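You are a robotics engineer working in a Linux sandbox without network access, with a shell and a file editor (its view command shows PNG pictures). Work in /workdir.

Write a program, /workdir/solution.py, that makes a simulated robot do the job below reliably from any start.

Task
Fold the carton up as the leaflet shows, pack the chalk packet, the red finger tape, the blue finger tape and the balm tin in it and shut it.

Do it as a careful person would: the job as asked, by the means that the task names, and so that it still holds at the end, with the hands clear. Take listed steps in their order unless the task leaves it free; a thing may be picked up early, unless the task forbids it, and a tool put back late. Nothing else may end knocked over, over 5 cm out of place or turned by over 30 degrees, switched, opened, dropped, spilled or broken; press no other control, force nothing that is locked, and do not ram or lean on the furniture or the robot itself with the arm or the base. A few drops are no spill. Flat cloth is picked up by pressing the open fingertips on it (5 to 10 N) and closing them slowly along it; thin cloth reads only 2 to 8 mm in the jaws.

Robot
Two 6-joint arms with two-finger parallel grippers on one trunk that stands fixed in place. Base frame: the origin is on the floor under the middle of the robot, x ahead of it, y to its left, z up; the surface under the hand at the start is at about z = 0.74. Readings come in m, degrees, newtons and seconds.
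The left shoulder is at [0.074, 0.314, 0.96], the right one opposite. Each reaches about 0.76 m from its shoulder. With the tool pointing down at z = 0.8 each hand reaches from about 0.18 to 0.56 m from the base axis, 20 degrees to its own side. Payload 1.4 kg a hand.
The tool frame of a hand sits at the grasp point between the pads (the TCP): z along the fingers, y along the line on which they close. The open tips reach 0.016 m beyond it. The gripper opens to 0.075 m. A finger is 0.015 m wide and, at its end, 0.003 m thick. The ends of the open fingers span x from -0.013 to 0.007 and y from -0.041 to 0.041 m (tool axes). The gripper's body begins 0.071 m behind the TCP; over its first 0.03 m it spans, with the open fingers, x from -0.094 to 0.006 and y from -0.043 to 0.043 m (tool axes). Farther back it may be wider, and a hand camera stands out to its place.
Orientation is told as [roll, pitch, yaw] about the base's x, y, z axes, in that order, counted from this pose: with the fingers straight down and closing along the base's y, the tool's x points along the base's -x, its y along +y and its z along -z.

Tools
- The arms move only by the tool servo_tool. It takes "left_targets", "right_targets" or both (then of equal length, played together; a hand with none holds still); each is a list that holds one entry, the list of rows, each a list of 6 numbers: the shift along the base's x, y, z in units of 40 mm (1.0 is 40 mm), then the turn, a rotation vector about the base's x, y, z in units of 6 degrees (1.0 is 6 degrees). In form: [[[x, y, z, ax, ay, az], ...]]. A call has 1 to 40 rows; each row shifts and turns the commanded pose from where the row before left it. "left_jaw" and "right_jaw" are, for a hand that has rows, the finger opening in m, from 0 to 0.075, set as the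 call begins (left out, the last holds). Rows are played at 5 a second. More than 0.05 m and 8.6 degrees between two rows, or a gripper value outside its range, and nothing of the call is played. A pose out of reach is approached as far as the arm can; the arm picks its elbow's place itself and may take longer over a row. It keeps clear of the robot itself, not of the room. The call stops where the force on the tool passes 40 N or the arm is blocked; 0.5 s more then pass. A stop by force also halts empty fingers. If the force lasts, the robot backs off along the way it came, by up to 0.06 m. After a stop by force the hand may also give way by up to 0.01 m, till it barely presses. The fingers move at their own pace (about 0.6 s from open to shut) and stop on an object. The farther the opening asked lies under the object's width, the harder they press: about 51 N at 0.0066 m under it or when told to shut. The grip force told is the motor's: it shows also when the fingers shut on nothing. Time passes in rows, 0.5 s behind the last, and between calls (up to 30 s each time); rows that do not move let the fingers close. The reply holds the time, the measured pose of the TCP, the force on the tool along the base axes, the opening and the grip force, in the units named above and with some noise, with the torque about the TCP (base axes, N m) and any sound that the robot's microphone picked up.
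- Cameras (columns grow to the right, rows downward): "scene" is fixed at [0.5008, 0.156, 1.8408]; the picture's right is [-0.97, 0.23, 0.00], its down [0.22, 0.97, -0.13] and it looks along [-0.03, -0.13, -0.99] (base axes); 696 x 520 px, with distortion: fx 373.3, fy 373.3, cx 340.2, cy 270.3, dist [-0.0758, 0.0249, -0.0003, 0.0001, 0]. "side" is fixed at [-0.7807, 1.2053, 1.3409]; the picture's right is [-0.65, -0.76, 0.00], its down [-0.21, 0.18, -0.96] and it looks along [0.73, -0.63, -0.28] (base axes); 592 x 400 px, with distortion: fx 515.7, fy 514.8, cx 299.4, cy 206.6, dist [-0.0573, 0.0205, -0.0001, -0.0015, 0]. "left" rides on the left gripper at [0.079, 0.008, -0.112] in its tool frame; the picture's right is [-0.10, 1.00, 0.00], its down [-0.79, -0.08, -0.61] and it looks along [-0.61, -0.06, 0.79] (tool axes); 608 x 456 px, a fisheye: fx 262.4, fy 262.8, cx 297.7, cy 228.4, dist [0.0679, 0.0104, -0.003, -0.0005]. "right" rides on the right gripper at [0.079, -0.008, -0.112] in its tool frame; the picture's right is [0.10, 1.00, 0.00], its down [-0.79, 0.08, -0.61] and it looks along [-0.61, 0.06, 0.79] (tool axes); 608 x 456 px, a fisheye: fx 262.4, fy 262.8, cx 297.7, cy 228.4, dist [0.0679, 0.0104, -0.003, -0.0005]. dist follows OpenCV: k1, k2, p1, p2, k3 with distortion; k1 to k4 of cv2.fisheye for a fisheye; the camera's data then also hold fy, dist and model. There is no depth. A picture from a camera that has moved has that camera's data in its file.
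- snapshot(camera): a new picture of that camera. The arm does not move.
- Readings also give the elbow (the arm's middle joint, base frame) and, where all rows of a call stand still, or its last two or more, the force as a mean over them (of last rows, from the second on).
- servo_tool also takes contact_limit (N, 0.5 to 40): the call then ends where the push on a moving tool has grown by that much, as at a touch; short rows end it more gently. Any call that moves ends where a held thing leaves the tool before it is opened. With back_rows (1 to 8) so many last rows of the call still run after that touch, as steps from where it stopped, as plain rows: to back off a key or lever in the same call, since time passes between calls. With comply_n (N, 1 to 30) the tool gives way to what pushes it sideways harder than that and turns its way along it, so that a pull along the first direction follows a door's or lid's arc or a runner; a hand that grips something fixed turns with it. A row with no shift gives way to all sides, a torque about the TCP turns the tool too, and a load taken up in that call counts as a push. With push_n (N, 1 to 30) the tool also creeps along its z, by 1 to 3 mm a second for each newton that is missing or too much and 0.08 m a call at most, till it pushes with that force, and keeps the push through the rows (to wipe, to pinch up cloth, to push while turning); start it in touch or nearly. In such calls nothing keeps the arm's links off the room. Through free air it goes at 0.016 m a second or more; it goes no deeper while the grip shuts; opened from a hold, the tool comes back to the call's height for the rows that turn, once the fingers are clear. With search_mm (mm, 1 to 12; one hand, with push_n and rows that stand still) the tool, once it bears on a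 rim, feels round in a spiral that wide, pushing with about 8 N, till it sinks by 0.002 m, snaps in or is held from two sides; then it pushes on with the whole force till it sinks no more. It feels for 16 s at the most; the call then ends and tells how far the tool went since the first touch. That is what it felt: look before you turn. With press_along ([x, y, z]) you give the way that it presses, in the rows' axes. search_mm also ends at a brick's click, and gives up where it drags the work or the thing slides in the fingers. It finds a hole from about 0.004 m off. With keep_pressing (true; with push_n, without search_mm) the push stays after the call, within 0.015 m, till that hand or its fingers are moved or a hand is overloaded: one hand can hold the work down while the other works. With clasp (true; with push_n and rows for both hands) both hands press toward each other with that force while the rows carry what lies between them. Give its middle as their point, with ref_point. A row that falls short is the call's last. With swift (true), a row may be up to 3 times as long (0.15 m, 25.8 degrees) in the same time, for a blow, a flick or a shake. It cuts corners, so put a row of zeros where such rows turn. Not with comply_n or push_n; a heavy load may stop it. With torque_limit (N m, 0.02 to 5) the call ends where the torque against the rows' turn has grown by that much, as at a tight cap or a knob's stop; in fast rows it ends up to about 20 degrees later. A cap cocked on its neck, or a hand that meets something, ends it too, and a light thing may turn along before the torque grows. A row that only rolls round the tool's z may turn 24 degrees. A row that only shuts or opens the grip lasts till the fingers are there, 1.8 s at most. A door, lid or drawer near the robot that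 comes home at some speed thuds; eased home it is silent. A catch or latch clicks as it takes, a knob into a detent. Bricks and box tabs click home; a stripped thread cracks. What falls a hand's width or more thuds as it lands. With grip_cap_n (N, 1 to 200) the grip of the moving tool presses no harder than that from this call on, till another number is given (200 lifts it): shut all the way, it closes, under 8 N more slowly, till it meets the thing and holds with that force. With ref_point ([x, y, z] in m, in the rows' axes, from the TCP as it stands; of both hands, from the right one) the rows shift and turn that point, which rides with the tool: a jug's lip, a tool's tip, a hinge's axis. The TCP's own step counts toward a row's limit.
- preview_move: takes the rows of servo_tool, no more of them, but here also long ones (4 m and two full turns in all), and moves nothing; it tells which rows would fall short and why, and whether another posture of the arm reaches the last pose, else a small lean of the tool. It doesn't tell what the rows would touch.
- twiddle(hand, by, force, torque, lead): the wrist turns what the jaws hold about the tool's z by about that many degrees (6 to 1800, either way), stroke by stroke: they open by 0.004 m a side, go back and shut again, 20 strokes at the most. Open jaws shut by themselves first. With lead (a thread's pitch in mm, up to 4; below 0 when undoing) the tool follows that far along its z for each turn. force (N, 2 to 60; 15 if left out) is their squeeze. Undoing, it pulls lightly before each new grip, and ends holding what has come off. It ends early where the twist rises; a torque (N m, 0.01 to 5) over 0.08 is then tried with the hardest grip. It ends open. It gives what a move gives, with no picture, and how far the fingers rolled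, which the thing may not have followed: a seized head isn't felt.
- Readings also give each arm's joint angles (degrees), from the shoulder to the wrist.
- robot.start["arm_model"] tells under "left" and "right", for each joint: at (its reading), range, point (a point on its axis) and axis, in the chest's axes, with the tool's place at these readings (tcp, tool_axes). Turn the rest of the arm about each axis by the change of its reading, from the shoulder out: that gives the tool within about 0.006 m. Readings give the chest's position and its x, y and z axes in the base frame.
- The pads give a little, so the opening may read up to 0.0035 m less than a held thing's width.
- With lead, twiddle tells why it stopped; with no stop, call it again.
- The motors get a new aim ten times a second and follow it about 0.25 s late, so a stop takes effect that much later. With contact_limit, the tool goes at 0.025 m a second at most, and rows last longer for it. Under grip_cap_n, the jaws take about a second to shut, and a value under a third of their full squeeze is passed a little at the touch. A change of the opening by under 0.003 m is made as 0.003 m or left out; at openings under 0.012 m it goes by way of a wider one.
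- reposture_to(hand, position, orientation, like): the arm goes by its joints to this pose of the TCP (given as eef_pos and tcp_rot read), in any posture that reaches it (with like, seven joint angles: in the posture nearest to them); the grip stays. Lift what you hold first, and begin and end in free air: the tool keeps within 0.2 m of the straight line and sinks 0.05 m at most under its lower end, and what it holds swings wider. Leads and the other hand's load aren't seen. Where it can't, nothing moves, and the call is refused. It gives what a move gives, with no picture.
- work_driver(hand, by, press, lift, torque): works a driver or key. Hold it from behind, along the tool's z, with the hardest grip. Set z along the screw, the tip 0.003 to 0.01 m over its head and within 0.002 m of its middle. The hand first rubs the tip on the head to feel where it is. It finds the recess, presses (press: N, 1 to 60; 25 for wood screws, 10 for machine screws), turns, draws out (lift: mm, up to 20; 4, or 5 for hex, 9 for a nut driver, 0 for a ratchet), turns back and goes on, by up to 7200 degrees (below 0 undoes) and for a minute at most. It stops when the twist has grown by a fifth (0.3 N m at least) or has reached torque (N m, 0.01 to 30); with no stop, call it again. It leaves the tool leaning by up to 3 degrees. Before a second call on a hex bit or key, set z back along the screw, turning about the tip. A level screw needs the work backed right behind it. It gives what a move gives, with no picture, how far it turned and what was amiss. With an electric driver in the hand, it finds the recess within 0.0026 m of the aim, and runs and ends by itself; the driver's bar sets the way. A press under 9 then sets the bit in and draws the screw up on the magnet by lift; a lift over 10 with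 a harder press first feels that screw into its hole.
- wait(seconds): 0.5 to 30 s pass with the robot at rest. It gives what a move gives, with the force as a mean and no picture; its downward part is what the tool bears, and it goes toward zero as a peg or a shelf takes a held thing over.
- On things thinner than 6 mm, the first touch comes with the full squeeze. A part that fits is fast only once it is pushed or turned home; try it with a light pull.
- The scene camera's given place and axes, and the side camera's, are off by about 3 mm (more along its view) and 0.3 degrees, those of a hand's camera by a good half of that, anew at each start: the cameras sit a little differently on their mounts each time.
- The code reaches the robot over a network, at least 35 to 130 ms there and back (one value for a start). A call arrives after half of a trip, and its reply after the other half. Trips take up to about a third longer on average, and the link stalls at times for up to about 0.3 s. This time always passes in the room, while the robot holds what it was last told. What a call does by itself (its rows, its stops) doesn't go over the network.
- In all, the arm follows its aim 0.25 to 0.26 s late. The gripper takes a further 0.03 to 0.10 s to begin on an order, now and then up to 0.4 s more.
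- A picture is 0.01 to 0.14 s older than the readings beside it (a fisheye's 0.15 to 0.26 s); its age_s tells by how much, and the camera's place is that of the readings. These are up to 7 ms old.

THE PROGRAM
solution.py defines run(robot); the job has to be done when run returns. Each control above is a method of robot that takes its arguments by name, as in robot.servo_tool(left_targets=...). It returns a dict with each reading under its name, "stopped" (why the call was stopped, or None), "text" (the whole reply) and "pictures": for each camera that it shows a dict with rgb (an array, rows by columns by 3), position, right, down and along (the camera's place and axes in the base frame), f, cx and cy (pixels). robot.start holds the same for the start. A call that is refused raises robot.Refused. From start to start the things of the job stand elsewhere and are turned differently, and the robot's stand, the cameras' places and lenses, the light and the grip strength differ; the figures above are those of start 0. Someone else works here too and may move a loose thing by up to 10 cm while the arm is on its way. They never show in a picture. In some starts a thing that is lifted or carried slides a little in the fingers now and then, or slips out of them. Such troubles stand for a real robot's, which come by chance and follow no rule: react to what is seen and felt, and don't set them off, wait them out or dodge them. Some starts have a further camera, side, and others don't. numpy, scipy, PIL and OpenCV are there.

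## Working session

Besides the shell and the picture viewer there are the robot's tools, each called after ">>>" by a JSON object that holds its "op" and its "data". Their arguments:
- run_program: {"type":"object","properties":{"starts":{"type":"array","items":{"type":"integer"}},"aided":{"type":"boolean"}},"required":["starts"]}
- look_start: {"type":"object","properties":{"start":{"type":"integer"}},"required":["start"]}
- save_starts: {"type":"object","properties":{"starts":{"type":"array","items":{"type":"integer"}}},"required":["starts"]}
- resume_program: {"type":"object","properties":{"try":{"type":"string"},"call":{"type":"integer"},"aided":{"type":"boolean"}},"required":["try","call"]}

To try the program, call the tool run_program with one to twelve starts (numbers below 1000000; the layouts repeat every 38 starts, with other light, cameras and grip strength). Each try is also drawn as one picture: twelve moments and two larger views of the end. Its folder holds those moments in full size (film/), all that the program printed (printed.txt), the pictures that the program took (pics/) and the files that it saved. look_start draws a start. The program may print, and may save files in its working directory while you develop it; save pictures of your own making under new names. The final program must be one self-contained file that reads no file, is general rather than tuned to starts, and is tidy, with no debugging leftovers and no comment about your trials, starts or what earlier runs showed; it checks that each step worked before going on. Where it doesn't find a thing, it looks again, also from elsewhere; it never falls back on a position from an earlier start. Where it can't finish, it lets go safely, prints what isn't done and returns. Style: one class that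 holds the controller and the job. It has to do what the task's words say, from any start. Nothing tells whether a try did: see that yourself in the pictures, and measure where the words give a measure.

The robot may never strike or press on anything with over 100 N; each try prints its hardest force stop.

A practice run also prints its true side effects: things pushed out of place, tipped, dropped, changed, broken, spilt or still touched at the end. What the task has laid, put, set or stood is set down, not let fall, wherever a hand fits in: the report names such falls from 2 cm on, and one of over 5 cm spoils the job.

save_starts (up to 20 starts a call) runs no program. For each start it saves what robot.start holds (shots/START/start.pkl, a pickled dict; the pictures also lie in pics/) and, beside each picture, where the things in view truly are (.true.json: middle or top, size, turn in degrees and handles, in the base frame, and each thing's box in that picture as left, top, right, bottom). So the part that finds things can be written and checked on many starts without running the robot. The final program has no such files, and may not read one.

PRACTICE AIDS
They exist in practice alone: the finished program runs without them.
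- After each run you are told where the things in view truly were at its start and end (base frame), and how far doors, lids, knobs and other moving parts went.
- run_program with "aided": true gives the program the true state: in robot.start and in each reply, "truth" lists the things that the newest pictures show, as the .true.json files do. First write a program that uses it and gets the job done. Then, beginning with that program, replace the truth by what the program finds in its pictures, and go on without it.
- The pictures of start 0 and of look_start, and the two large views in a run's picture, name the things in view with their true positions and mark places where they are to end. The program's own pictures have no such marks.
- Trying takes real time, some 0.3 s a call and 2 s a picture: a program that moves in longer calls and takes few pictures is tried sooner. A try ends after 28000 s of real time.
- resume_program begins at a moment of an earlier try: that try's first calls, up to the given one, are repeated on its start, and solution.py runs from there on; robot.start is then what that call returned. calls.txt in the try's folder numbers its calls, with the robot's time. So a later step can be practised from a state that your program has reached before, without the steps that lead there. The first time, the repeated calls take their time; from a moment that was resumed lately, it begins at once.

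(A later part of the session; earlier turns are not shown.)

>>> {"op": "run_program", "data": {"starts": [42,43,57,49,58,47], "aided": true}}

```text
start 42: the program ran to its end; ended at 1985 s after 1916 calls; force stops 0; side effects: none; picture: runs/081_start42/film.png
truly, at the start (base frame, m): carton middle [0.32, 0.057, 0.741], turned -21.0 degrees; chalk packet middle [0.251, 0.404, 0.752], turned 102.0 degrees; carton inside top [0.321, 0.059, 0.743], turned -21.0 degrees; finger tape middle [0.37, 0.428, 0.75], turned -145.0 degrees; finger tape middle [0.35, -0.219, 0.75], turned 111.0 degrees; balm tin middle [0.452, -0.323, 0.75], turned 29.0 degrees; carton front wall middle [0.281, -0.041, 0.741], turned to -0.0 degrees (shut 90.0, open 0.0); carton wall top middle [0.271, -0.067, 0.741], turned to -0.0 degrees (shut 90.0, open 0.0); carton lid middle [0.396, 0.25, 0.741], turned to 0.0 degrees (shut 90.0, open 0.0); carton inner wall middle [0.261, -0.093, 0.741], turned to 0.0 degrees (shut 90.0, open 0.0); carton back wall middle [0.359, 0.156, 0.741], turned to -0.0 degrees (shut 90.0, open 0.0); carton left lid wing middle [0.294, 0.294, 0.741], turned to 0.0 degrees (shut 90.0, open 0.0); carton left front ear middle [0.168, 0.002, 0.741], turned to -0.0 degrees (shut 90.0, open 0.0); carton lid flap middle [0.431, 0.34, 0.741], turned to 0.0 degrees (shut 90.0, open 0.0); carton right front ear middle [0.394, -0.087, 0.741], turned to -0.0 degrees (shut 90.0, open 0.0); carton right lid wing middle [0.5, 0.213, 0.741], turned to 0.0 degrees (shut 90.0, open 0.0)
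truly, at the end (base frame, m): carton middle [0.404, -0.091, 0.741], turned -1.0 degrees; chalk packet middle [0.372, -0.125, 0.755], turned -1.0 degrees; carton inside top [0.404, -0.089, 0.743], turned -1.0 degrees; finger tape middle [0.45, -0.129, 0.753], turned 102.0 degrees; finger tape middle [0.361, -0.05, 0.753], turned -174.0 degrees; balm tin middle [0.441, -0.059, 0.753], turned 121.0 degrees; carton left front ear middle [0.335, -0.168, 0.766], turned to 89.6 degrees (shut 90.0, open 0.0); carton wall top middle [0.403, -0.169, 0.791], turned to 89.1 degrees (shut 90.0, open 0.0); carton front wall middle [0.403, -0.172, 0.766], turned to 89.4 degrees (shut 90.0, open 0.0); carton inner wall middle [0.403, -0.165, 0.767], turned to 90.1 degrees (shut 90.0, open 0.0); carton lid flap middle [0.403, -0.161, 0.764], turned to 84.8 degrees (shut 90.0, open 0.0); carton right front ear middle [0.47, -0.17, 0.766], turned to 89.6 degrees (shut 90.0, open 0.0); carton left side middle [0.307, -0.089, 0.766], turned to 90.0 degrees (shut 90.0, open 0.0); carton left lid wing middle [0.312, -0.085, 0.768], turned to 90.4 degrees (shut 90.0, open 0.0); carton lid middle [0.404, -0.083, 0.787], turned to 94.9 degrees (shut 90.0, open 0.0); wrist wrap pack middle [0.62, 0.35, 0.79], turned -90.0 degrees
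truly, parts that move: carton front wall turns from 90 (shut) to 0 (open) degrees: -0 at the start, -0.1 to 91.1 on the way, 89.4 at the end; carton wall top turns from 90 (shut) to 0 (open) degrees: -0 at the start, -0 to 97.8 on the way, 89.1 at the end; carton lid turns from 90 (shut) to 0 (open) degrees: 0 at the start, -1.5 to 94.9 on the way, 94.9 at the end; carton inner wall turns from 90 (shut) to 0 (open) degrees: 0 at the start, -0.2 to 110 on the way, 90.1 at the end; carton back wall turns from 90 (shut) to 0 (open) degrees: -0 at the start, -0.1 to 90.5 on the way, 87.6 at the end; carton left lid wing turns from 90 (shut) to 0 (open) degrees: 0 at the start, 0 to 172 on the way, 90.4 at the end; carton left front ear turns from 90 (shut) to 0 (open) degrees: -0 at the start, -69.7 to 162.6 on the way, 89.6 at the end; carton lid flap turns from 90 (shut) to 0 (open) degrees: 0 at the start, 0 to 116.3 on the way, 84.8 at the end

start 43: the program ran to its end; ended at 1964 s after 1746 calls; force stops 0; side effects: none; picture: runs/081_start43/film.png
truly, at the start (base frame, m): carton middle [0.452, 0.094, 0.741], turned 153.0 degrees; chalk packet middle [0.544, 0.345, 0.752], turned 175.0 degrees; carton inside top [0.451, 0.093, 0.743], turned 153.0 degrees; finger tape middle [0.403, 0.393, 0.75], turned 125.0 degrees; finger tape middle [0.755, -0.293, 0.75], turned -107.0 degrees; balm tin middle [0.596, -0.27, 0.75], turned 83.0 degrees; carton right side middle [0.343, 0.148, 0.741], turned to 0.0 degrees (shut 90.0, open 0.0); carton right front ear middle [0.391, 0.244, 0.741], turned to -0.0 degrees (shut 90.0, open 0.0); carton right back ear middle [0.296, 0.054, 0.741], turned to 0.0 degrees (shut 90.0, open 0.0);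 carton front wall middle [0.499, 0.189, 0.741], turned to -0.0 degrees (shut 90.0, open 0.0); carton wall top middle [0.512, 0.214, 0.741], turned to -0.0 degrees (shut 90.0, open 0.0); carton back wall middle [0.404, -0.001, 0.741], turned to -0.0 degrees (shut 90.0, open 0.0); carton inner wall middle [0.524, 0.239, 0.741], turned to -0.0 degrees (shut 90.0, open 0.0); carton right lid wing middle [0.258, -0.044, 0.741], turned to 0.0 degrees (shut 90.0, open 0.0); carton left side middle [0.56, 0.04, 0.741], turned to 0.0 degrees (shut 90.0, open 0.0); carton left front ear middle [0.608, 0.136, 0.741], turned to -0.0 degrees (shut 90.0, open 0.0)
truly, at the end (base frame, m): carton middle [0.408, 0.078, 0.741], turned 180.0 degrees; chalk packet middle [0.363, 0.051, 0.755], turned -180.0 degrees; carton inside top [0.408, 0.076, 0.743], turned 180.0 degrees; finger tape middle [0.451, 0.046, 0.753], turned 20.0 degrees; finger tape middle [0.369, 0.121, 0.753], turned -15.0 degrees; balm tin middle [0.449, 0.115, 0.753], turned 170.0 degrees; carton right front ear middle [0.341, 0.156, 0.766], turned to 89.6 degrees (shut 90.0, open 0.0); carton wall top middle [0.408, 0.156, 0.79], turned to 94.2 degrees (shut 90.0, open 0.0); carton front wall middle [0.408, 0.159, 0.766], turned to 89.4 degrees (shut 90.0, open 0.0); carton inner wall middle [0.408, 0.152, 0.766], turned to 84.9 degrees (shut 90.0, open 0.0); carton lid flap middle [0.408, 0.148, 0.765], turned to 85.3 degrees (shut 90.0, open 0.0); carton right side middle [0.311, 0.078, 0.766], turned to 90.1 degrees (shut 90.0, open 0.0); carton left front ear middle [0.475, 0.156, 0.766], turned to 89.6 degrees (shut 90.0, open 0.0); carton right lid wing middle [0.316, 0.073, 0.769], turned to 90.5 degrees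 (shut 90.0, open 0.0); carton lid middle [0.408, 0.071, 0.788], turned to 94.4 degrees (shut 90.0, open 0.0); carton left lid wing middle [0.498, 0.073, 0.769], turned to 95.0 degrees (shut 90.0, open 0.0)
truly, parts that move: carton right side turns from 90 (shut) to 0 (open) degrees: 0 at the start, 0 to 158.6 on the way, 90.1 at the end; carton right front ear turns from 90 (shut) to 0 (open) degrees: -0 at the start, -71.6 to 165.5 on the way, 89.6 at the end; carton right back ear turns from 90 (shut) to 0 (open) degrees: 0 at the start, -71.6 to 163.9 on the way, 89.4 at the end; carton front wall turns from 90 (shut) to 0 (open) degrees: -0 at the start, -0.1 to 91.3 on the way, 89.4 at the end; carton wall top turns from 90 (shut) to 0 (open) degrees: -0 at the start, -0 to 97.8 on the way, 94.2 at the end; carton back wall turns from 90 (shut) to 0 (open) degrees: -0 at the start, -0.1 to 90.5 on the way, 87.5 at the end; carton inner wall turns from 90 (shut) to 0 (open) degrees: -0 at the start, -0.1 to 110.6 on the way, 84.9 at the end; carton right lid wing turns from 90 (shut) to 0 (open) degrees: 0 at the start, -0.2 to 172 on the way, 90.5 at the end

start 57: the program ran to its end; ended at 1286 s after 1218 calls; force stops 1, the hardest at 40 N; side effects: none; picture: runs/081_start57/film.png
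truly, at the start (base frame, m): carton middle [0.522, 0.134, 0.741], turned 148.0 degrees; chalk packet middle [0.736, 0.405, 0.752], turned -78.0 degrees; carton inside top [0.521, 0.133, 0.743], turned 148.0 degrees; finger tape middle [0.445, 0.372, 0.75], turned -85.0 degrees; finger tape middle [0.502, -0.229, 0.75], turned -83.0 degrees; balm tin middle [0.742, -0.264, 0.75], turned 109.0 degrees; carton right lid wing middle [0.316, 0.016, 0.741], turned to 0.0 degrees (shut 90.0, open 0.0); carton right side middle [0.42, 0.199, 0.741], turned to 0.0 degrees (shut 90.0, open 0.0); carton right back ear middle [0.363, 0.109, 0.741], turned to 0.0 degrees (shut 90.0, open 0.0); carton lid flap middle [0.36, -0.123, 0.741], turned to 0.0 degrees (shut 90.0, open 0.0); carton lid middle [0.411, -0.041, 0.741], turned to -0.0 degrees (shut 90.0, open 0.0); carton right front ear middle [0.477, 0.29, 0.741], turned to -0.0 degrees (shut 90.0, open 0.0); carton back wall middle [0.465, 0.044, 0.741], turned to -0.0 degrees (shut 90.0, open 0.0); carton front wall middle [0.579, 0.224, 0.741], turned to -0.0 degrees (shut 90.0, open 0.0); carton left lid wing middle [0.504, -0.103, 0.741], turned to 0.0 degrees (shut 90.0, open 0.0); carton wall top middle [0.594, 0.248, 0.741], turned to -0.0 degrees (shut 90.0, open 0.0)
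truly, at the end (base frame, m): carton middle [0.413, 0.016, 0.741], turned 180.0 degrees; chalk packet middle [0.736, 0.405, 0.752], turned -78.0 degrees; carton inside top [0.412, 0.014, 0.743], turned 180.0 degrees; finger tape middle [0.446, 0.444, 0.75], turned -76.0 degrees; finger tape middle [0.506, -0.35, 0.75], turned -99.0 degrees; balm tin middle [0.742, -0.264, 0.75], turned 109.0 degrees; carton lid flap middle [0.412, -0.288, 0.742], turned to 0.0 degrees (shut 90.0, open 0.0); carton right lid wing middle [0.301, -0.195, 0.742], turned to 0.1 degrees (shut 90.0, open 0.0); carton lid middle [0.412, -0.192, 0.742], turned to -0.0 degrees (shut 90.0, open 0.0); carton inner wall middle [0.413, 0.132, 0.779], turned to 61.3 degrees (shut 90.0, open 0.0); carton wall top middle [0.413, 0.146, 0.757], turned to 53.1 degrees (shut 90.0, open 0.0); carton right front ear middle [0.346, 0.095, 0.765], turned to 88.7 degrees (shut 90.0, open 0.0); carton front wall middle [0.413, 0.121, 0.748], turned to 14.5 degrees (shut 90.0, open 0.0); carton right back ear middle [0.344, -0.065, 0.765], turned to 85.2 degrees (shut 90.0, open 0.0); carton left lid wing middle [0.523, -0.195, 0.742], turned to 0.1 degrees (shut 90.0, open 0.0); carton back wall middle [0.412, -0.091, 0.742], turned to 0.0 degrees (shut 90.0, open 0.0)
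truly, parts that move: carton right lid wing turns from 90 (shut) to 0 (open) degrees: 0 at the start, 0 to 0.1 on the way, 0.1 at the end; carton right side turns from 90 (shut) to 0 (open) degrees: 0 at the start, 0 to 158.4 on the way, 91.9 at the end; carton right back ear turns from 90 (shut) to 0 (open) degrees: 0 at the start, -70.8 to 164.2 on the way, 85.2 at the end; carton lid flap turns from 90 (shut) to 0 (open) degrees: 0 at the start, 0 to 0 on the way, 0 at the end; carton lid turns from 90 (shut) to 0 (open) degrees: -0 at the start, -0.2 to 0.1 on the way, -0 at the end; carton right front ear turns from 90 (shut) to 0 (open) degrees: -0 at the start, -70.9 to 166.2 on the way, 88.7 at the end; carton back wall turns from 90 (shut) to 0 (open) degrees: -0 at the start, -0 to 3.2 on the way, 0 at the end; carton front wall turns from 90 (shut) to 0 (open) degrees: -0 at the start, -0.1 to 91.9 on the way, 14.5 at the end
Trying again: stopped in row 4 (left hand): the force on the tool passed its limit at 40 N (the readings are from after the stop); the commanded pose is now the measured one
The left hand could not draw back: a move would fall short
Gave up, as the inner wall's tabs do not click in. Not done: folding the front wall up and rolling it in; creasing the lid's wings and flap; folding the back wall up; packing; shutting the lid

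start 49: the program ran to its end; ended at 356 s after 352 calls; force stops 0; side effects: none; picture: runs/081_start49/film.png
truly, at the start (base frame, m): carton middle [0.5, -0.014, 0.741], turned 149.0 degrees; chalk packet middle [0.646, 0.348, 0.752], turned -145.0 degrees; carton inside top [0.499, -0.016, 0.743], turned 149.0 degrees; finger tape middle [0.487, 0.309, 0.75], turned 170.0 degrees; finger tape middle [0.694, -0.409, 0.75], turned -179.0 degrees; balm tin middle [0.639, -0.333, 0.75], turned 137.0 degrees; carton right front ear middle [0.451, 0.14, 0.741], turned to -0.0 degrees (shut 90.0, open 0.0); carton right side middle [0.396, 0.048, 0.741], turned to 0.0 degrees (shut 90.0, open 0.0); carton right lid wing middle [0.298, -0.139, 0.741], turned to 0.0 degrees (shut 90.0, open 0.0); carton right back ear middle [0.342, -0.043, 0.741], turned to 0.0 degrees (shut 90.0, open 0.0); carton front wall middle [0.555, 0.077, 0.741], turned to -0.0 degrees (shut 90.0, open 0.0); carton lid middle [0.395, -0.193, 0.741], turned to 0.0 degrees (shut 90.0, open 0.0); carton wall top middle [0.569, 0.101, 0.741], turned to -0.0 degrees (shut 90.0, open 0.0); carton inner wall middle [0.583, 0.125, 0.741], turned to -0.0 degrees (shut 90.0, open 0.0); carton lid flap middle [0.345, -0.276, 0.741], turned to 0.0 degrees (shut 90.0, open 0.0); carton back wall middle [0.446, -0.106, 0.741], turned to -0.0 degrees (shut 90.0, open 0.0)
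truly, at the end (base frame, m): carton middle [0.5, -0.014, 0.741], turned 149.0 degrees; chalk packet middle [0.646, 0.348, 0.752], turned -145.0 degrees; carton inside top [0.499, -0.016, 0.743], turned 149.0 degrees; finger tape middle [0.487, 0.309, 0.75], turned 170.0 degrees; finger tape middle [0.694, -0.409, 0.75], turned -179.0 degrees; balm tin middle [0.639, -0.333, 0.75], turned 137.0 degrees; carton lid flap middle [0.345, -0.276, 0.741], turned to 0.0 degrees (shut 90.0, open 0.0); carton lid middle [0.395, -0.193, 0.741], turned to 0.0 degrees (shut 90.0, open 0.0); carton right lid wing middle [0.298, -0.139, 0.741], turned to 0.0 degrees (shut 90.0, open 0.0); carton left lid wing middle [0.488, -0.252, 0.741], turned to 0.0 degrees (shut 90.0, open 0.0); carton right front ear middle [0.451, 0.14, 0.741], turned to -0.0 degrees (shut 90.0, open 0.0); carton back wall middle [0.446, -0.106, 0.741], turned to -0.0 degrees (shut 90.0, open 0.0); carton right back ear middle [0.342, -0.043, 0.741], turned to 0.0 degrees (shut 90.0, open 0.0); carton right side middle [0.396, 0.048, 0.741], turned to 0.0 degrees (shut 90.0, open 0.0); carton left back ear middle [0.55, -0.167, 0.741], turned to 0.0 degrees (shut 90.0, open 0.0); carton inner wall middle [0.583, 0.125, 0.741], turned to -0.0 degrees (shut 90.0, open 0.0)
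truly, parts that move: carton right front ear turns from 90 (shut) to 0 (open) degrees: -0 at the start, -0 to -0 on the way, -0 at the end; carton right side turns from 90 (shut) to 0 (open) degrees: 0 at the start, 0 to 0 on the way, 0 at the end; carton right lid wing turns from 90 (shut) to 0 (open) degrees: 0 at the start, 0 to 0 on the way, 0 at the end; carton right back ear turns from 90 (shut) to 0 (open) degrees: 0 at the start, 0 to 0 on the way, 0 at the end; carton front wall turns from 90 (shut) to 0 (open) degrees: -0 at the start, -0 to -0 on the way, -0 at the end; carton lid turns from 90 (shut) to 0 (open) degrees: 0 at the start, 0 to 0 on the way, 0 at the end; carton wall top turns from 90 (shut) to 0 (open) degrees: -0 at the start, -0 to -0 on the way, -0 at the end; carton inner wall turns from 90 (shut) to 0 (open) degrees: -0 at the start, -0 to -0 on the way, -0 at the end
Trying again: the work is too near for the left hand
Trying again: the work is too near for the left hand
Trying again: the work is too near for the left hand
Trying again: the work is too near for the left hand
Trying again: the work is too near for the left hand
Trying again: the work is too near for the left hand
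Trying again: the work is too near for the left hand
Trying again: the work is too near for the left hand
Gave up, as the carton does not slide into place. Not done: making room; folding the sides up; folding the ears in; folding the front wall up and rolling it in; creasing the lid's wings and flap; folding the back wall up; packing; shutting the lid

start 58: the program ran to its end; ended at 2060 s after 1902 calls; force stops 0; side effects: none; picture: runs/081_start58/film.png
truly, at the start (base frame, m): carton middle [0.471, 0.107, 0.741], turned -12.0 degrees; chalk packet middle [0.651, 0.482, 0.752], turned -173.0 degrees; carton inside top [0.472, 0.108, 0.743], turned -12.0 degrees; finger tape middle [0.516, 0.515, 0.75], turned 69.0 degrees; finger tape middle [0.535, -0.327, 0.75], turned -97.0 degrees; balm tin middle [0.503, -0.155, 0.75], turned 89.0 degrees; carton left back ear middle [0.375, 0.235, 0.741], turned to 0.0 degrees (shut 90.0, open 0.0); carton left front ear middle [0.33, 0.027, 0.741], turned to -0.0 degrees (shut 90.0, open 0.0); carton left side middle [0.353, 0.132, 0.741], turned to 0.0 degrees (shut 90.0, open 0.0); carton left lid wing middle [0.407, 0.336, 0.741], turned to 0.0 degrees (shut 90.0, open 0.0); carton back wall middle [0.494, 0.211, 0.741], turned to -0.0 degrees (shut 90.0, open 0.0); carton inner wall middle [0.437, -0.051, 0.741], turned to 0.0 degrees (shut 90.0, open 0.0); carton lid middle [0.515, 0.309, 0.741], turned to 0.0 degrees (shut 90.0, open 0.0); carton wall top middle [0.443, -0.025, 0.741], turned to -0.0 degrees (shut 90.0, open 0.0); carton front wall middle [0.449, 0.003, 0.741], turned to -0.0 degrees (shut 90.0, open 0.0); carton lid flap middle [0.535, 0.404, 0.741], turned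 to 0.0 degrees (shut 90.0, open 0.0)
truly, at the end (base frame, m): carton middle [0.404, -0.179, 0.741], turned -6.0 degrees; chalk packet middle [0.36, -0.205, 0.755], turned 175.0 degrees; carton inside top [0.404, -0.178, 0.743], turned -6.0 degrees; finger tape middle [0.443, -0.214, 0.753], turned -49.0 degrees; finger tape middle [0.361, -0.143, 0.753], turned -6.0 degrees; balm tin middle [0.442, -0.146, 0.753], turned 156.0 degrees; carton left front ear middle [0.33, -0.251, 0.765], turned to 89.6 degrees (shut 90.0, open 0.0); carton wall top middle [0.396, -0.257, 0.791], turned to 89.9 degrees (shut 90.0, open 0.0); carton front wall middle [0.396, -0.261, 0.766], turned to 89.4 degrees (shut 90.0, open 0.0); carton inner wall middle [0.397, -0.254, 0.766], turned to 89.3 degrees (shut 90.0, open 0.0); carton left side middle [0.308, -0.17, 0.766], turned to 91.4 degrees (shut 90.0, open 0.0); carton right front ear middle [0.462, -0.264, 0.765], turned to 89.6 degrees (shut 90.0, open 0.0); carton lid flap middle [0.408, -0.132, 0.935], turned to 46.0 degrees (shut 90.0, open 0.0); carton left lid wing middle [0.319, -0.101, 0.851], turned to 89.3 degrees (shut 90.0, open 0.0); carton lid middle [0.412, -0.092, 0.853], turned to 55.1 degrees (shut 90.0, open 0.0); carton left back ear middle [0.343, -0.095, 0.765], turned to 90.4 degrees (shut 90.0, open 0.0)
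truly, parts that move: carton left back ear turns from 90 (shut) to 0 (open) degrees: 0 at the start, -73.4 to 167.8 on the way, 90.4 at the end; carton left front ear turns from 90 (shut) to 0 (open) degrees: -0 at the start, -73.4 to 166.1 on the way, 89.6 at the end; carton left side turns from 90 (shut) to 0 (open) degrees: 0 at the start, 0 to 159.2 on the way, 91.4 at the end; carton left lid wing turns from 90 (shut) to 0 (open) degrees: 0 at the start, 0 to 172 on the way, 89.3 at the end; carton back wall turns from 90 (shut) to 0 (open) degrees: -0 at the start, -0.1 to 90.5 on the way, 71 at the end; carton inner wall turns from 90 (shut) to 0 (open) degrees: 0 at the start, -0.4 to 102.4 on the way, 89.3 at the end; carton lid turns from 90 (shut) to 0 (open) degrees: 0 at the start, -1.5 to 89.4 on the way, 55.1 at the end; carton wall top turns from 90 (shut) to 0 (open) degrees: -0 at the start, -0 to 97.8 on the way, 89.9 at the end
Trying again: stopped in row 17 (right hand): the arm was blocked; the commanded pose is now the measured one
Trying again: stopped in row 7 (right hand): the arm was blocked; the commanded pose is now the measured one
Trying again: the work is too far for the right hand
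Trying again: the work is too far for the right hand
Gave up, as the lid does not stay shut. Not done: shutting the lid

start 47: the program ran to its end; ended at 907 s after 840 calls; force stops 0; side effects: none; picture: runs/081_start47/film.png
truly, at the start (base frame, m): carton middle [0.292, 0.021, 0.741], turned 159.0 degrees; chalk packet middle [0.518, 0.278, 0.752], turned -20.0 degrees; carton inside top [0.291, 0.02, 0.743], turned 159.0 degrees; finger tape middle [0.468, 0.434, 0.75], turned -53.0 degrees; finger tape middle [0.299, -0.354, 0.75], turned -75.0 degrees; balm tin middle [0.603, -0.273, 0.75], turned -57.0 degrees; carton front wall middle [0.331, 0.12, 0.741], turned to -0.0 degrees (shut 90.0, open 0.0); carton wall top middle [0.341, 0.146, 0.741], turned to -0.0 degrees (shut 90.0, open 0.0); carton inner wall middle [0.351, 0.172, 0.741], turned to -0.0 degrees (shut 90.0, open 0.0); carton right front ear middle [0.219, 0.165, 0.741], turned to -0.0 degrees (shut 90.0, open 0.0); carton right side middle [0.179, 0.065, 0.741], turned to 0.0 degrees (shut 90.0, open 0.0); carton left front ear middle [0.444, 0.077, 0.741], turned to -0.0 degrees (shut 90.0, open 0.0); carton left side middle [0.405, -0.023, 0.741], turned to 0.0 degrees (shut 90.0, open 0.0); carton left back ear middle [0.366, -0.121, 0.741], turned to 0.0 degrees (shut 90.0, open 0.0); carton left lid wing middle [0.318, -0.215, 0.741], turned to 0.0 degrees (shut 90.0, open 0.0); carton back wall middle [0.253, -0.078, 0.741], turned to -0.0 degrees (shut 90.0, open 0.0)
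truly, at the end (base frame, m): carton middle [0.385, 0.065, 0.742], turned 180.0 degrees; chalk packet middle [0.398, 0.335, 0.752], turned 5.0 degrees; carton inside top [0.385, 0.064, 0.743], turned 180.0 degrees; finger tape middle [0.468, 0.434, 0.75], turned -53.0 degrees; finger tape middle [0.378, -0.384, 0.75], turned -77.0 degrees; balm tin middle [0.527, -0.338, 0.75], turned -64.0 degrees; carton lid flap middle [0.384, -0.239, 0.742], turned to 0.0 degrees (shut 90.0, open 0.0); carton inner wall middle [0.385, 0.227, 0.742], turned to -0.0 degrees (shut 90.0, open 0.0); carton wall top middle [0.385, 0.199, 0.742], turned to -0.0 degrees (shut 90.0, open 0.0); carton right front ear middle [0.264, 0.173, 0.742], turned to 0.0 degrees (shut 90.0, open 0.0); carton right lid wing middle [0.273, -0.145, 0.742], turned to 0.1 degrees (shut 90.0, open 0.0); carton front wall middle [0.385, 0.172, 0.742], turned to 0.0 degrees (shut 90.0, open 0.0); carton lid middle [0.384, -0.142, 0.742], turned to -0.0 degrees (shut 90.0, open 0.0); carton left lid wing middle [0.495, -0.145, 0.742], turned to 0.1 degrees (shut 90.0, open 0.0); carton left front ear middle [0.506, 0.172, 0.745], turned to 0.0 degrees (shut 90.0, open 0.0); carton right side middle [0.264, 0.066, 0.742], turned to 0.0 degrees (shut 90.0, open 0.0)
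truly, parts that move: carton front wall turns from 90 (shut) to 0 (open) degrees: -0 at the start, -0 to 0.1 on the way, 0 at the end; carton wall top turns from 90 (shut) to 0 (open) degrees: -0 at the start, -0 to -0 on the way, -0 at the end; carton inner wall turns from 90 (shut) to 0 (open) degrees: -0 at the start, -0 to -0 on the way, -0 at the end; carton right front ear turns from 90 (shut) to 0 (open) degrees: -0 at the start, -0 to -0 on the way, 0 at the end; carton right side turns from 90 (shut) to 0 (open) degrees: 0 at the start, 0 to 0 on the way, 0 at the end; carton left front ear turns from 90 (shut) to 0 (open) degrees: -0 at the start, -0 to 0.1 on the way, 0 at the end; carton left side turns from 90 (shut) to 0 (open) degrees: 0 at the start, 0 to 33.1 on the way, 8.6 at the end; carton left back ear turns from 90 (shut) to 0 (open) degrees: 0 at the start, 0 to 0.1 on the way, 0 at the end
Gave up, as the left side does not stay up. Not done: folding the sides up; folding the ears in; folding the front wall up and rolling it in; creasing the lid's wings and flap; folding the back wall up; packing; shutting the lid
```

```bash
cd /workdir && cat src/a_head.py src/b_class.py src/c_arm.py
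```

```text
"""Folds a flat mailer carton, packs four small things into it and shuts it."""
import re
from collections import namedtuple
from itertools import product
from types import SimpleNamespace

import cv2
import numpy as np
from scipy.optimize import least_squares
from scipy.spatial.transform import Rotation

HANDS = {"left": 1, "right": -1}       # and the sign of y on their side
X, Y, UP = np.eye(3)
DEGREE = np.pi / 180
TABLE = 0.74
TABLE_MIDDLE = np.array([0.5, 0.05])   # of the part that is searched
TABLE_GRID = np.stack(np.meshgrid(np.arange(0.1, 1, 0.005), np.arange(-0.75, 0.75, 0.005), TABLE,
                                  indexing="ij"), -1)[:, :, 0]
TABLE_COLOUR = np.float32([-0.16, -0.07, 4.7])     # logarithms: red and blue over green, brightness
HOME = np.array([0.29, 0.34, 0.88])    # where the left hand waits; the right one opposite
TIP = np.array([0, 0, 0.016])          # the fingertips, in the tool frame
JAW = 0.075                            # the widest opening
DOWN = np.diag([-1.0, 1.0, -1.0])      # the tool's axes at roll = pitch = yaw = 0

# The arms: which of the told joints move, and how these give way.
JOINTS = [0, 1, 3, 4, 5, 6]
STIFFNESS = np.array([80.0, 80, 80, 10, 10, 10])               # N m / rad
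FRICTION = np.radians([0.33, 1.15, 0.95, 0.9, 0.75, 0.62])       # lag behind the command
FLEX = np.radians([0.12, 0.08, 0.15, 0.55, 0.55, 0.55])        # unread bend per N m
STRAIGHT_ELBOW = np.radians(18)                                # the arm shakes when it is straighter
GRIPPER_CORNERS = np.array([[-0.044, 0.075, -0.09], [-0.044, -0.075, -0.09], [0.1, 0, -0.12]])
HULL = np.array([[x, y * sign, z] for sign in (1, -1) for x, y, z in (
    (0, 0.041, 0.016), (-0.094, 0.043, -0.071), (-0.044, 0.062, -0.09), (0.1, 0.018, -0.12), (-0.044, 0.04, -0.24))])
CHEST_FRONT, CHEST_MARGIN = 0.15, 0.01
LINK_MASS = np.array([1.3, 1.0, 0.45, 0.4, 0.7])
# Likely size of an arm's errors: joint zeros, sag, base shift and tilt, link lengths, camera mount.
ARM_ERROR = np.r_[np.radians([2] * 6), np.radians([0.1, 0.2, 0.5, 0.5]), [0.01, 0.01, 0.004],
                  np.radians([0.4] * 2), [0.006] * 2, [0.0015] * 3]

SIGHTS = 24                            # views from which these are learnt
UNEXPLAINED = np.repeat([0.0008, 0.2 * DEGREE], 3)             # what is left of them in a view

# A point of a path: the tool's `spot` is `at` a place, the tool has the axes `turn`
# and pushes there with `force`.
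Way = namedtuple("Way", "at turn force spot", defaults=(np.zeros(3), TIP))


class Fault(Exception):
    """A step did not go as planned."""


class OutOfReach(Fault):
    """The work lies too far off, or else too near the robot's body."""

    def __init__(self, hand, too_near):
        super().__init__(f"the work is too {'near' if too_near else 'far'} for the {hand} hand")
        self.too_near = too_near


def sin(degrees):
    return np.sin(np.radians(degrees))


def cos(degrees):
    return np.cos(np.radians(degrees))


def unit(vector):
    return np.asarray(vector, float) / np.linalg.norm(vector)


def wrap(degrees):
    return (degrees + 180) % 360 - 180


def spin(vector):
    """The rotation matrix of a rotation vector."""
    return Rotation.from_rotvec(vector).as_matrix()


def about(axis, degrees):
    return spin(unit(axis) * np.radians(degrees))


def between(a, b):
    """The rotation vector that turns the axes a into the axes b."""
    return Rotation.from_matrix(b @ a.T).as_rotvec()


def square(matrix):
    """The nearest rotation matrix."""
    u, _, v = np.linalg.svd(matrix)
    return u @ v


def slant(camera, lean=0, way=X, tilt=0):
    """Tool axes with the camera on a given side and the fingers down.

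    The fingers then swing toward `way` by `tilt`, and away from the camera's side by `lean`.
    """
    z = unit(way * sin(tilt) - UP * cos(tilt))
    x = unit(camera - z * (z @ camera))
    return about(np.cross(UP, camera), lean) @ np.stack([x, np.cross(z, x), z], 1)


def finger(turn, side, opening):
    """In the tool frame, the tip of the finger that lies toward `side`."""
    return TIP + Y * np.sign(turn[:, 1] @ side) * opening / 2


def hull(way):
    """The outermost points of the hand."""
    return way.at + (HULL - way.spot) @ way.turn.T


def raised(way, level):
    """The way, without its push, lifted till no part of the hand is under the level."""
    return Way(way.at + UP * max(0, level - hull(way)[:, 2].min()), way.turn, spot=way.spot)


def rising(out, angle):
    """The direction of card that lay along `out` and is folded up by the angle."""
    return out * cos(angle) + UP * sin(angle)

class CartonPacker:
    """The controller and the job."""

    def __init__(self, robot):
        self.robot, self.now = robot, robot.start
        self.arms = {hand: self.make_arm(hand) for hand in HANDS}
        self.lost = set()                       # hands whose commanded pose the robot has changed by itself
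        self.clicks = 0
        self.table_colour = {}                  # as each camera sees it
        self.edge = self.wall = -np.inf         # x of the table's near edge, y of the wall on the right
        self.leaflet = np.zeros((0, 3))         # the part of the table that it covers
        self.place = None                       # of the carton: x, y, heading
        self.folds = dict.fromkeys(PARTS, 0.0)
        self.items = {}                         # name: place
        for hand in HANDS:
            self.take_over(hand)

    def steps(self):
        return [("finding the carton and the things", self.get_bearings),
                ("making room", self.make_room),
                ("folding the sides up", self.fold_sides),
                ("folding the ears in", self.fold_ears),
                ("folding the front wall up and rolling it in", self.fold_front),
                ("creasing the lid's wings and flap", self.crease_lid),
                ("folding the back wall up", self.fold_back),
                ("packing", self.pack),
                ("shutting the lid", self.shut)]

    def work(self):
        """Do the steps in order, and leave the hands clear whatever comes of them."""
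        steps = self.steps()
        for number, (_, step) in enumerate(steps):
            try:
                step()
            except Fault as fault:
                print(f"Gave up, as {fault}. Not done:", "; ".join(name for name, _ in steps[number:]))
                break
        self.recover()

    def persist(self, failure, look, done, act, tries=4):
        """Look, and act till a look shows that it is done; `act` gets the number of its try."""
        for attempt in range(tries + 1):
            try:
                look()
                if done():
                    return
                if attempt < tries:
                    act(attempt)
            except (Fault, self.robot.Refused) as fault:
                print("Trying again:", fault)
                self.recover()
        raise Fault(failure)
    # ------------------------------------------------------------------ the arms

    def make_arm(self, hand):
        start = self.robot.start
        model = start["arm_model"][hand]
        origin, chest = np.array(start["chest position"]), np.array(start["chest axes"]).T
        return SimpleNamespace(
            zero=np.radians(model["at"])[JOINTS], limits=np.radians(model["range"])[JOINTS],
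            points=np.array(model["point"])[JOINTS] @ chest.T + origin,
            axes=np.array([unit(chest @ model["axis"][j]) for j in JOINTS]),
            tcp=chest @ model["tcp"] + origin, turn=square(chest @ np.array(model["tool_axes"]).T),
            error=np.zeros(len(ARM_ERROR)), droop=np.zeros(6), post=None)

    def chain(self, hand, q):
        """By the told model: TCP, tool axes, Jacobian, and the joints' places and axes."""
        arm = self.arms[hand]
        turn, shift, points, axes = np.eye(3), np.zeros(3), [], []
        for point, axis, step in zip(arm.points, arm.axes, spin(arm.axes * (q - arm.zero)[:, None])):
            points.append(turn @ point + shift)
            axes.append(turn @ axis)
            shift = shift + turn @ (point - step @ point)
            turn = turn @ step
        tcp, points, axes = turn @ arm.tcp + shift, np.array(points), np.array(axes)
        return tcp, turn @ arm.turn, np.vstack([np.cross(axes, tcp - points).T, axes.T]), points, axes

    def true_pose(self, hand, q, error=None):
        """Where the tool truly is when the joints read q."""
        e = self.arms[hand].error if error is None else error
        tcp, turn, _, points, axes = self.chain(hand, q)
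        centres = np.vstack([(points[1:4] + points[2:5]) / 2, points[4], tcp + turn @ [-0.044, 0, -0.1]])
        mass = np.cumsum(LINK_MASS[::-1])[::-1]
        moment = np.cumsum((centres * LINK_MASS[:, None])[::-1], 0)[::-1] - mass[:, None] * points[1:]
        weight = (axes[1:] * np.cross(moment, -9.81 * UP)).sum(1)[:4] - [9, 5, 0.5, 0]
        tcp, turn, _, points, _ = self.chain(hand, q + e[:6] + np.r_[0, e[6:10] * weight, 0])
        tcp = tcp + e[15:17] @ (points[2:4] - points[1:3])
        tilt = spin(np.r_[e[13:15], 0])
        return points[0] + tilt @ (tcp - points[0]) + e[10:13], tilt @ turn

    def solve(self, hand, tcp, turn, q):
        """The joint readings near q that truly give this pose, or None if it is out of reach."""
        limits = self.arms[hand].limits
        for _ in range(50):
            here, axes = self.true_pose(hand, q)
            miss = np.r_[tcp - here, 0.2 * between(axes, turn)]
            if np.linalg.norm(miss) < 2e-4:
                return q
            jacobian = self.chain(hand, q)[2] * np.repeat([1, 0.2], 3)[:, None]
            step = np.linalg.solve(jacobian.T @ jacobian + 1e-5 * np.eye(6), jacobian.T @ miss)
            q = np.clip(q + step * min(1, 0.4 / np.abs(step).max()), limits[:, 0] + 0.05, limits[:, 1] - 0.05)
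        return None

    def posture(self, hand, way):
        """The usual, elbow-up joint angles for a point of a path, or None."""
        foot = self.arms[hand].points[0]
        heading = np.arctan2(way.at[1] - foot[1], way.at[0] - foot[0])
        first = self.arms[hand].axes[0, 2] * heading
        return self.solve(hand, way.at - way.turn @ way.spot, way.turn,
                          np.r_[first, np.radians([30, 100, 30, 90, 0])])

    def clear_of_room(self, way):
        """Whether the hand keeps off the wall and off the leaflet, which leans back from its foot."""
        points = hull(way)
        shadow = points[:, :2] - (points[:, 2:] - TABLE) * X[:2]
        return (points[:, 1].min() > self.wall + 0.005
                and np.linalg.norm(shadow[:, None] - self.leaflet[:, :2], axis=2).min(initial=1) > 0.004)

    def hindrance(self, hand, ways, elbow=40):
        """What keeps the arm from following the ways in comfort: "reach", "body", or None."""
        arm, q, rows = self.arms[hand], self.posture(hand, ways[0]), []
        tcp, turn = self.chain(hand, arm.command)[:2]
        for way in ways:
            q = None if q is None else self.solve(hand, way.at - way.turn @ way.spot, way.turn, q)
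            if q is None or q[2] < np.radians(elbow) or not self.clear_of_room(way):
                return "reach"
            command = q + way.force @ self.lever(hand, q, way.spot) * (1 / STIFFNESS + FLEX)
            if np.minimum(command - arm.limits[:, 0], arm.limits[:, 1] - command).min() < np.radians(4):
                return "reach"
            to, axes = self.chain(hand, command)[:2]
            to = to - CHEST_MARGIN * X * (to[0] < 0.35)
            if (to + GRIPPER_CORNERS @ axes.T)[:, 0].min() < CHEST_FRONT:
                return "body"
            rows.append(np.r_[(to - tcp) / 0.04, np.degrees(between(turn, axes)) / 6].tolist())
            tcp, turn = to, axes
        text = self.call("preview_move", **{hand + "_targets": [rows]})["text"]
        return None if "would fall" not in text else "body" if "robot's body" in text else "reach"

    def choose(self, hand, plans, elbow=40):
        """The first of the plans (each a list of ways) that suits the arm."""
        hindrances = []
        for ways in plans:
            hindrances.append(self.hindrance(hand, ways, elbow))
            if not hindrances[-1]:
                return ways
        raise OutOfReach(hand, "body" in hindrances)

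    def joints(self, hand):
        """The joint readings, sharpened by the finer reading of the tool's pose."""
        q = np.radians(self.now[hand + "_joint angles"])[JOINTS]
        tcp, turn, jacobian, _, _ = self.chain(hand, q)
        read = Rotation.from_euler("xyz", self.now[hand + "_tcp_rot"], degrees=True).as_matrix() @ DOWN
        miss = np.r_[self.now[hand + "_eef_pos"] - tcp, between(turn, read)]
        return q + np.clip(0.5 * np.linalg.lstsq(jacobian, miss, rcond=1e-2)[0], -0.002, 0.002)

    def load(self, hand):
        """The joint torques that go into pushing on something."""
        arm = self.arms[hand]
        return STIFFNESS * (arm.command - self.joints(hand) - FRICTION * arm.heading - arm.droop)

    def pose(self, hand):
        return self.true_pose(hand, self.joints(hand) - FLEX * self.load(hand))

    def place_of(self, hand, spot=TIP):
        tcp, turn = self.pose(hand)
        return tcp + turn @ spot

    def lever(self, hand, q, spot):
        """The Jacobian of a spot of the tool."""
        _, turn, jacobian, _, _ = self.chain(hand, q)
        return jacobian[:3] + np.cross(jacobian[3:].T, turn @ spot).T

    def push(self, hand, spot=TIP):
        """The force with which the spot pushes, told mostly by the joints with least friction."""
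        weight = 1 / (FRICTION * STIFFNESS)
        lever = self.lever(hand, self.joints(hand), spot)
        return np.linalg.lstsq(lever.T * weight[:, None], self.load(hand) * weight, rcond=None)[0]

    def aim(self, hand, spot=TIP):
        """The last point of the hand's path."""
        tcp, turn = self.true_pose(hand, self.arms[hand].goal)
        return Way(tcp + turn @ spot, turn, self.arms[hand].force, spot)

    def width(self, hand):
        return self.now[hand + "_width"]

    def call(self, control, **arguments):
        reply = getattr(self.robot, control)(**arguments)
        if "left_eef_pos" in reply:
            self.now = reply
        self.clicks += sum(heard.count("click") for heard in re.findall(r"heard:.*", reply["text"]))
        return reply

    def take_over(self, hand):
        """Plan on from where the arm reads, as the robot does after a stop."""
        arm = self.arms[hand]
        arm.goal = arm.command = self.joints(hand)
        arm.heading, arm.force, arm.spot, arm.post = np.zeros(6), np.zeros(3), TIP, None

    def line(self, hand, ways, step, degrees):
        """Rows (joints, force, spot) along straight lines through the ways; joints bridge what is out of reach."""
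        q, last = self.arms[hand].goal, self.aim(hand, ways[0].spot)
        rows, skipped = [np.r_[q, last.force, last.spot]], 0
        for way in ways:
            turn = between(last.turn, way.turn)
            count = int(np.ceil(max(np.linalg.norm(way.at - last.at) / step, 1e-3,
                                    np.degrees(np.linalg.norm(turn)) / degrees,
                                    np.linalg.norm(way.force - last.force) / 3)))
            for part in np.arange(1, count + 1) / count:
                at, force, spot = (last[k] + part * (way[k] - last[k]) for k in (0, 2, 3))
                axes = spin(turn * part) @ last.turn
                q = (self.posture(hand, Way(at, axes, spot=spot)) if skipped
                     else self.solve(hand, at - axes @ spot, axes, rows[-1][:6]))
                if q is not None and q[2] > STRAIGHT_ELBOW:
                    rows += list(np.linspace(rows[-1], np.r_[q, force, spot], skipped + 2)[1:])
                    skipped = 0
                elif part < 1:
                    skipped += 1
                else:
                    raise Fault(f"the {hand} hand cannot reach {at.round(3)}")
            last = way
        return rows[1:]

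    def move(self, paths, step=0.02, degrees=5, jaws=None, cap=None):
        """Move one hand or both along their ways, by at most `step` and `degrees` a row."""
        self.play({hand: self.line(hand, [ways] if isinstance(ways, Way) else ways, step, degrees)
                   for hand, ways in paths.items()}, jaws, cap)

    def grip(self, hand, opening, cap=None, rows=5):
        arm = self.arms[hand]
        self.play({hand: [np.r_[arm.goal, arm.force, arm.spot]] * rows}, {hand: opening}, cap, ease=False)

    def play(self, plans, jaws=None, cap=None, ease=True):
        """Play planned rows; the command leads them by what friction, droop and the push will take."""
        commands, ends = {}, {}
        longest = max(len(plan) for plan in plans.values())
        beat = np.arange(longest + 3 if ease and longest > 1 else longest)
        pace = np.minimum(1, np.minimum((beat + 1) / 2.5, (len(beat) - beat) / 4)) if ease else np.ones(longest)
        for hand, plan in plans.items():
            arm = self.arms[hand]
            plan = np.array([np.r_[arm.goal, arm.force, arm.spot]] + list(plan))
            along = np.cumsum(pace) / pace.sum() * (len(plan) - 1)
            plan = np.stack([np.interp(along, np.arange(len(plan)), column) for column in plan.T], 1)
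            goal, heading, commands[hand] = arm.goal, arm.heading, []
            for q, force, spot in zip(plan[:, :6], plan[:, 6:9], plan[:, 9:]):
                heading, goal = np.clip(heading + (q - goal) / np.radians(0.15), -1, 1), q
                command = (q + FRICTION * heading + arm.droop
                           + force @ self.lever(hand, q, spot) * (1 / STIFFNESS + FLEX))
                commands[hand].append(np.clip(command, arm.limits[:, 0] + 0.02, arm.limits[:, 1] - 0.02))
            ends[hand] = dict(goal=goal, heading=heading, force=force, spot=spot, post=None)
        extras = {hand + "_jaw": float(np.clip(opening, 0, JAW)) for hand, opening in (jaws or {}).items()}
        self.send(commands, dict(extras, grip_cap_n=cap) if cap else extras)
        for hand, end in ends.items():
            vars(self.arms[hand]).update(end)

    def rows(self, hand, commands):
        """The rows of servo_tool that lead through these commanded joint angles."""
        poses = [self.chain(hand, q)[:2] for q in [self.arms[hand].command, *commands]]
        return np.array([np.r_[(b[0] - a[0]) / 0.04, np.degrees(between(a[1], b[1])) / 6]
                         for a, b in zip(poses, poses[1:])])

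    def send(self, commands, extras):
        """Send commanded joint angles to the robot, as many at a time as it takes."""
        hands = list(commands)
        todo = np.array(list(commands.values()))
        while todo.shape[1]:
            rows = np.array([self.rows(hand, part) for hand, part in zip(hands, todo)])
            size = np.maximum(np.linalg.norm(rows[..., :3], axis=2) / 1.2, np.linalg.norm(rows[..., 3:], axis=2) / 1.4)
            split = size.max(0).astype(int) + 1
            count = np.searchsorted(np.cumsum(split), 40, side="right")
            rows = np.repeat(rows[:, :count] / split[:count, None], split[:count], axis=1)
            order = {hand + "_targets": [part.tolist()] for hand, part in zip(hands, rows)}
            if np.abs(rows).max() > 1e-6 and "would fall" in self.call("preview_move", **order)["text"]:
                raise Fault("a move would fall short")
            stopped = self.call("servo_tool", **order, **extras)["stopped"]
            if not stopped:
                for hand, part in zip(hands, todo):
                    self.arms[hand].command = part[count - 1]
                todo = todo[:, count:]
                continue
            self.lost |= set(HANDS)
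            if "held thing left" not in stopped:
                raise Fault(stopped)
            # Card that slides between the fingers stops both arms where they are: carry on from there.
            todo = todo[:, np.searchsorted(np.cumsum(split), int(re.search(r"row (\d+)", stopped)[1])):]
            todo = np.array([todo[hands.index(hand)] if hand in hands else
                             np.tile(self.arms[hand].command, (todo.shape[1], 1)) for hand in HANDS])
            hands = list(HANDS)
            for hand in HANDS:
                self.arms[hand].command = self.joints(hand)

    def find_command(self, hand):
        """After a stop, tell the robot anew, in free air, which pose the hand is commanded to."""
        tcp, turn = self.chain(hand, self.arms[hand].command)[:2]
        angles = Rotation.from_matrix(turn @ DOWN.T).as_euler("xyz", degrees=True)
        self.call("reposture_to", hand=hand, position=tcp.tolist(), orientation=angles.tolist(),
                  like=list(self.now[hand + "_joint angles"]))
        self.lost.discard(hand)

    def lead(self, hand, steps, force, most, slack=0.006):
        """Push something along the steps, (way, direction), with whatever force it turns out to take."""
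        for way, direction in steps:
            for _ in range(4):
                self.move({hand: way._replace(force=way.force + force * direction)}, step=0.01)
                lag = (way.at - self.place_of(hand, way.spot)) @ direction
                give = (direction @ self.lever(hand, self.arms[hand].goal, way.spot)) ** 2 @ (1 / STIFFNESS + FLEX)
                spent, force = force == most, np.clip(force + 0.7 * lag / give, 0, most)
                if lag < slack or spent:
                    break
        return force
```

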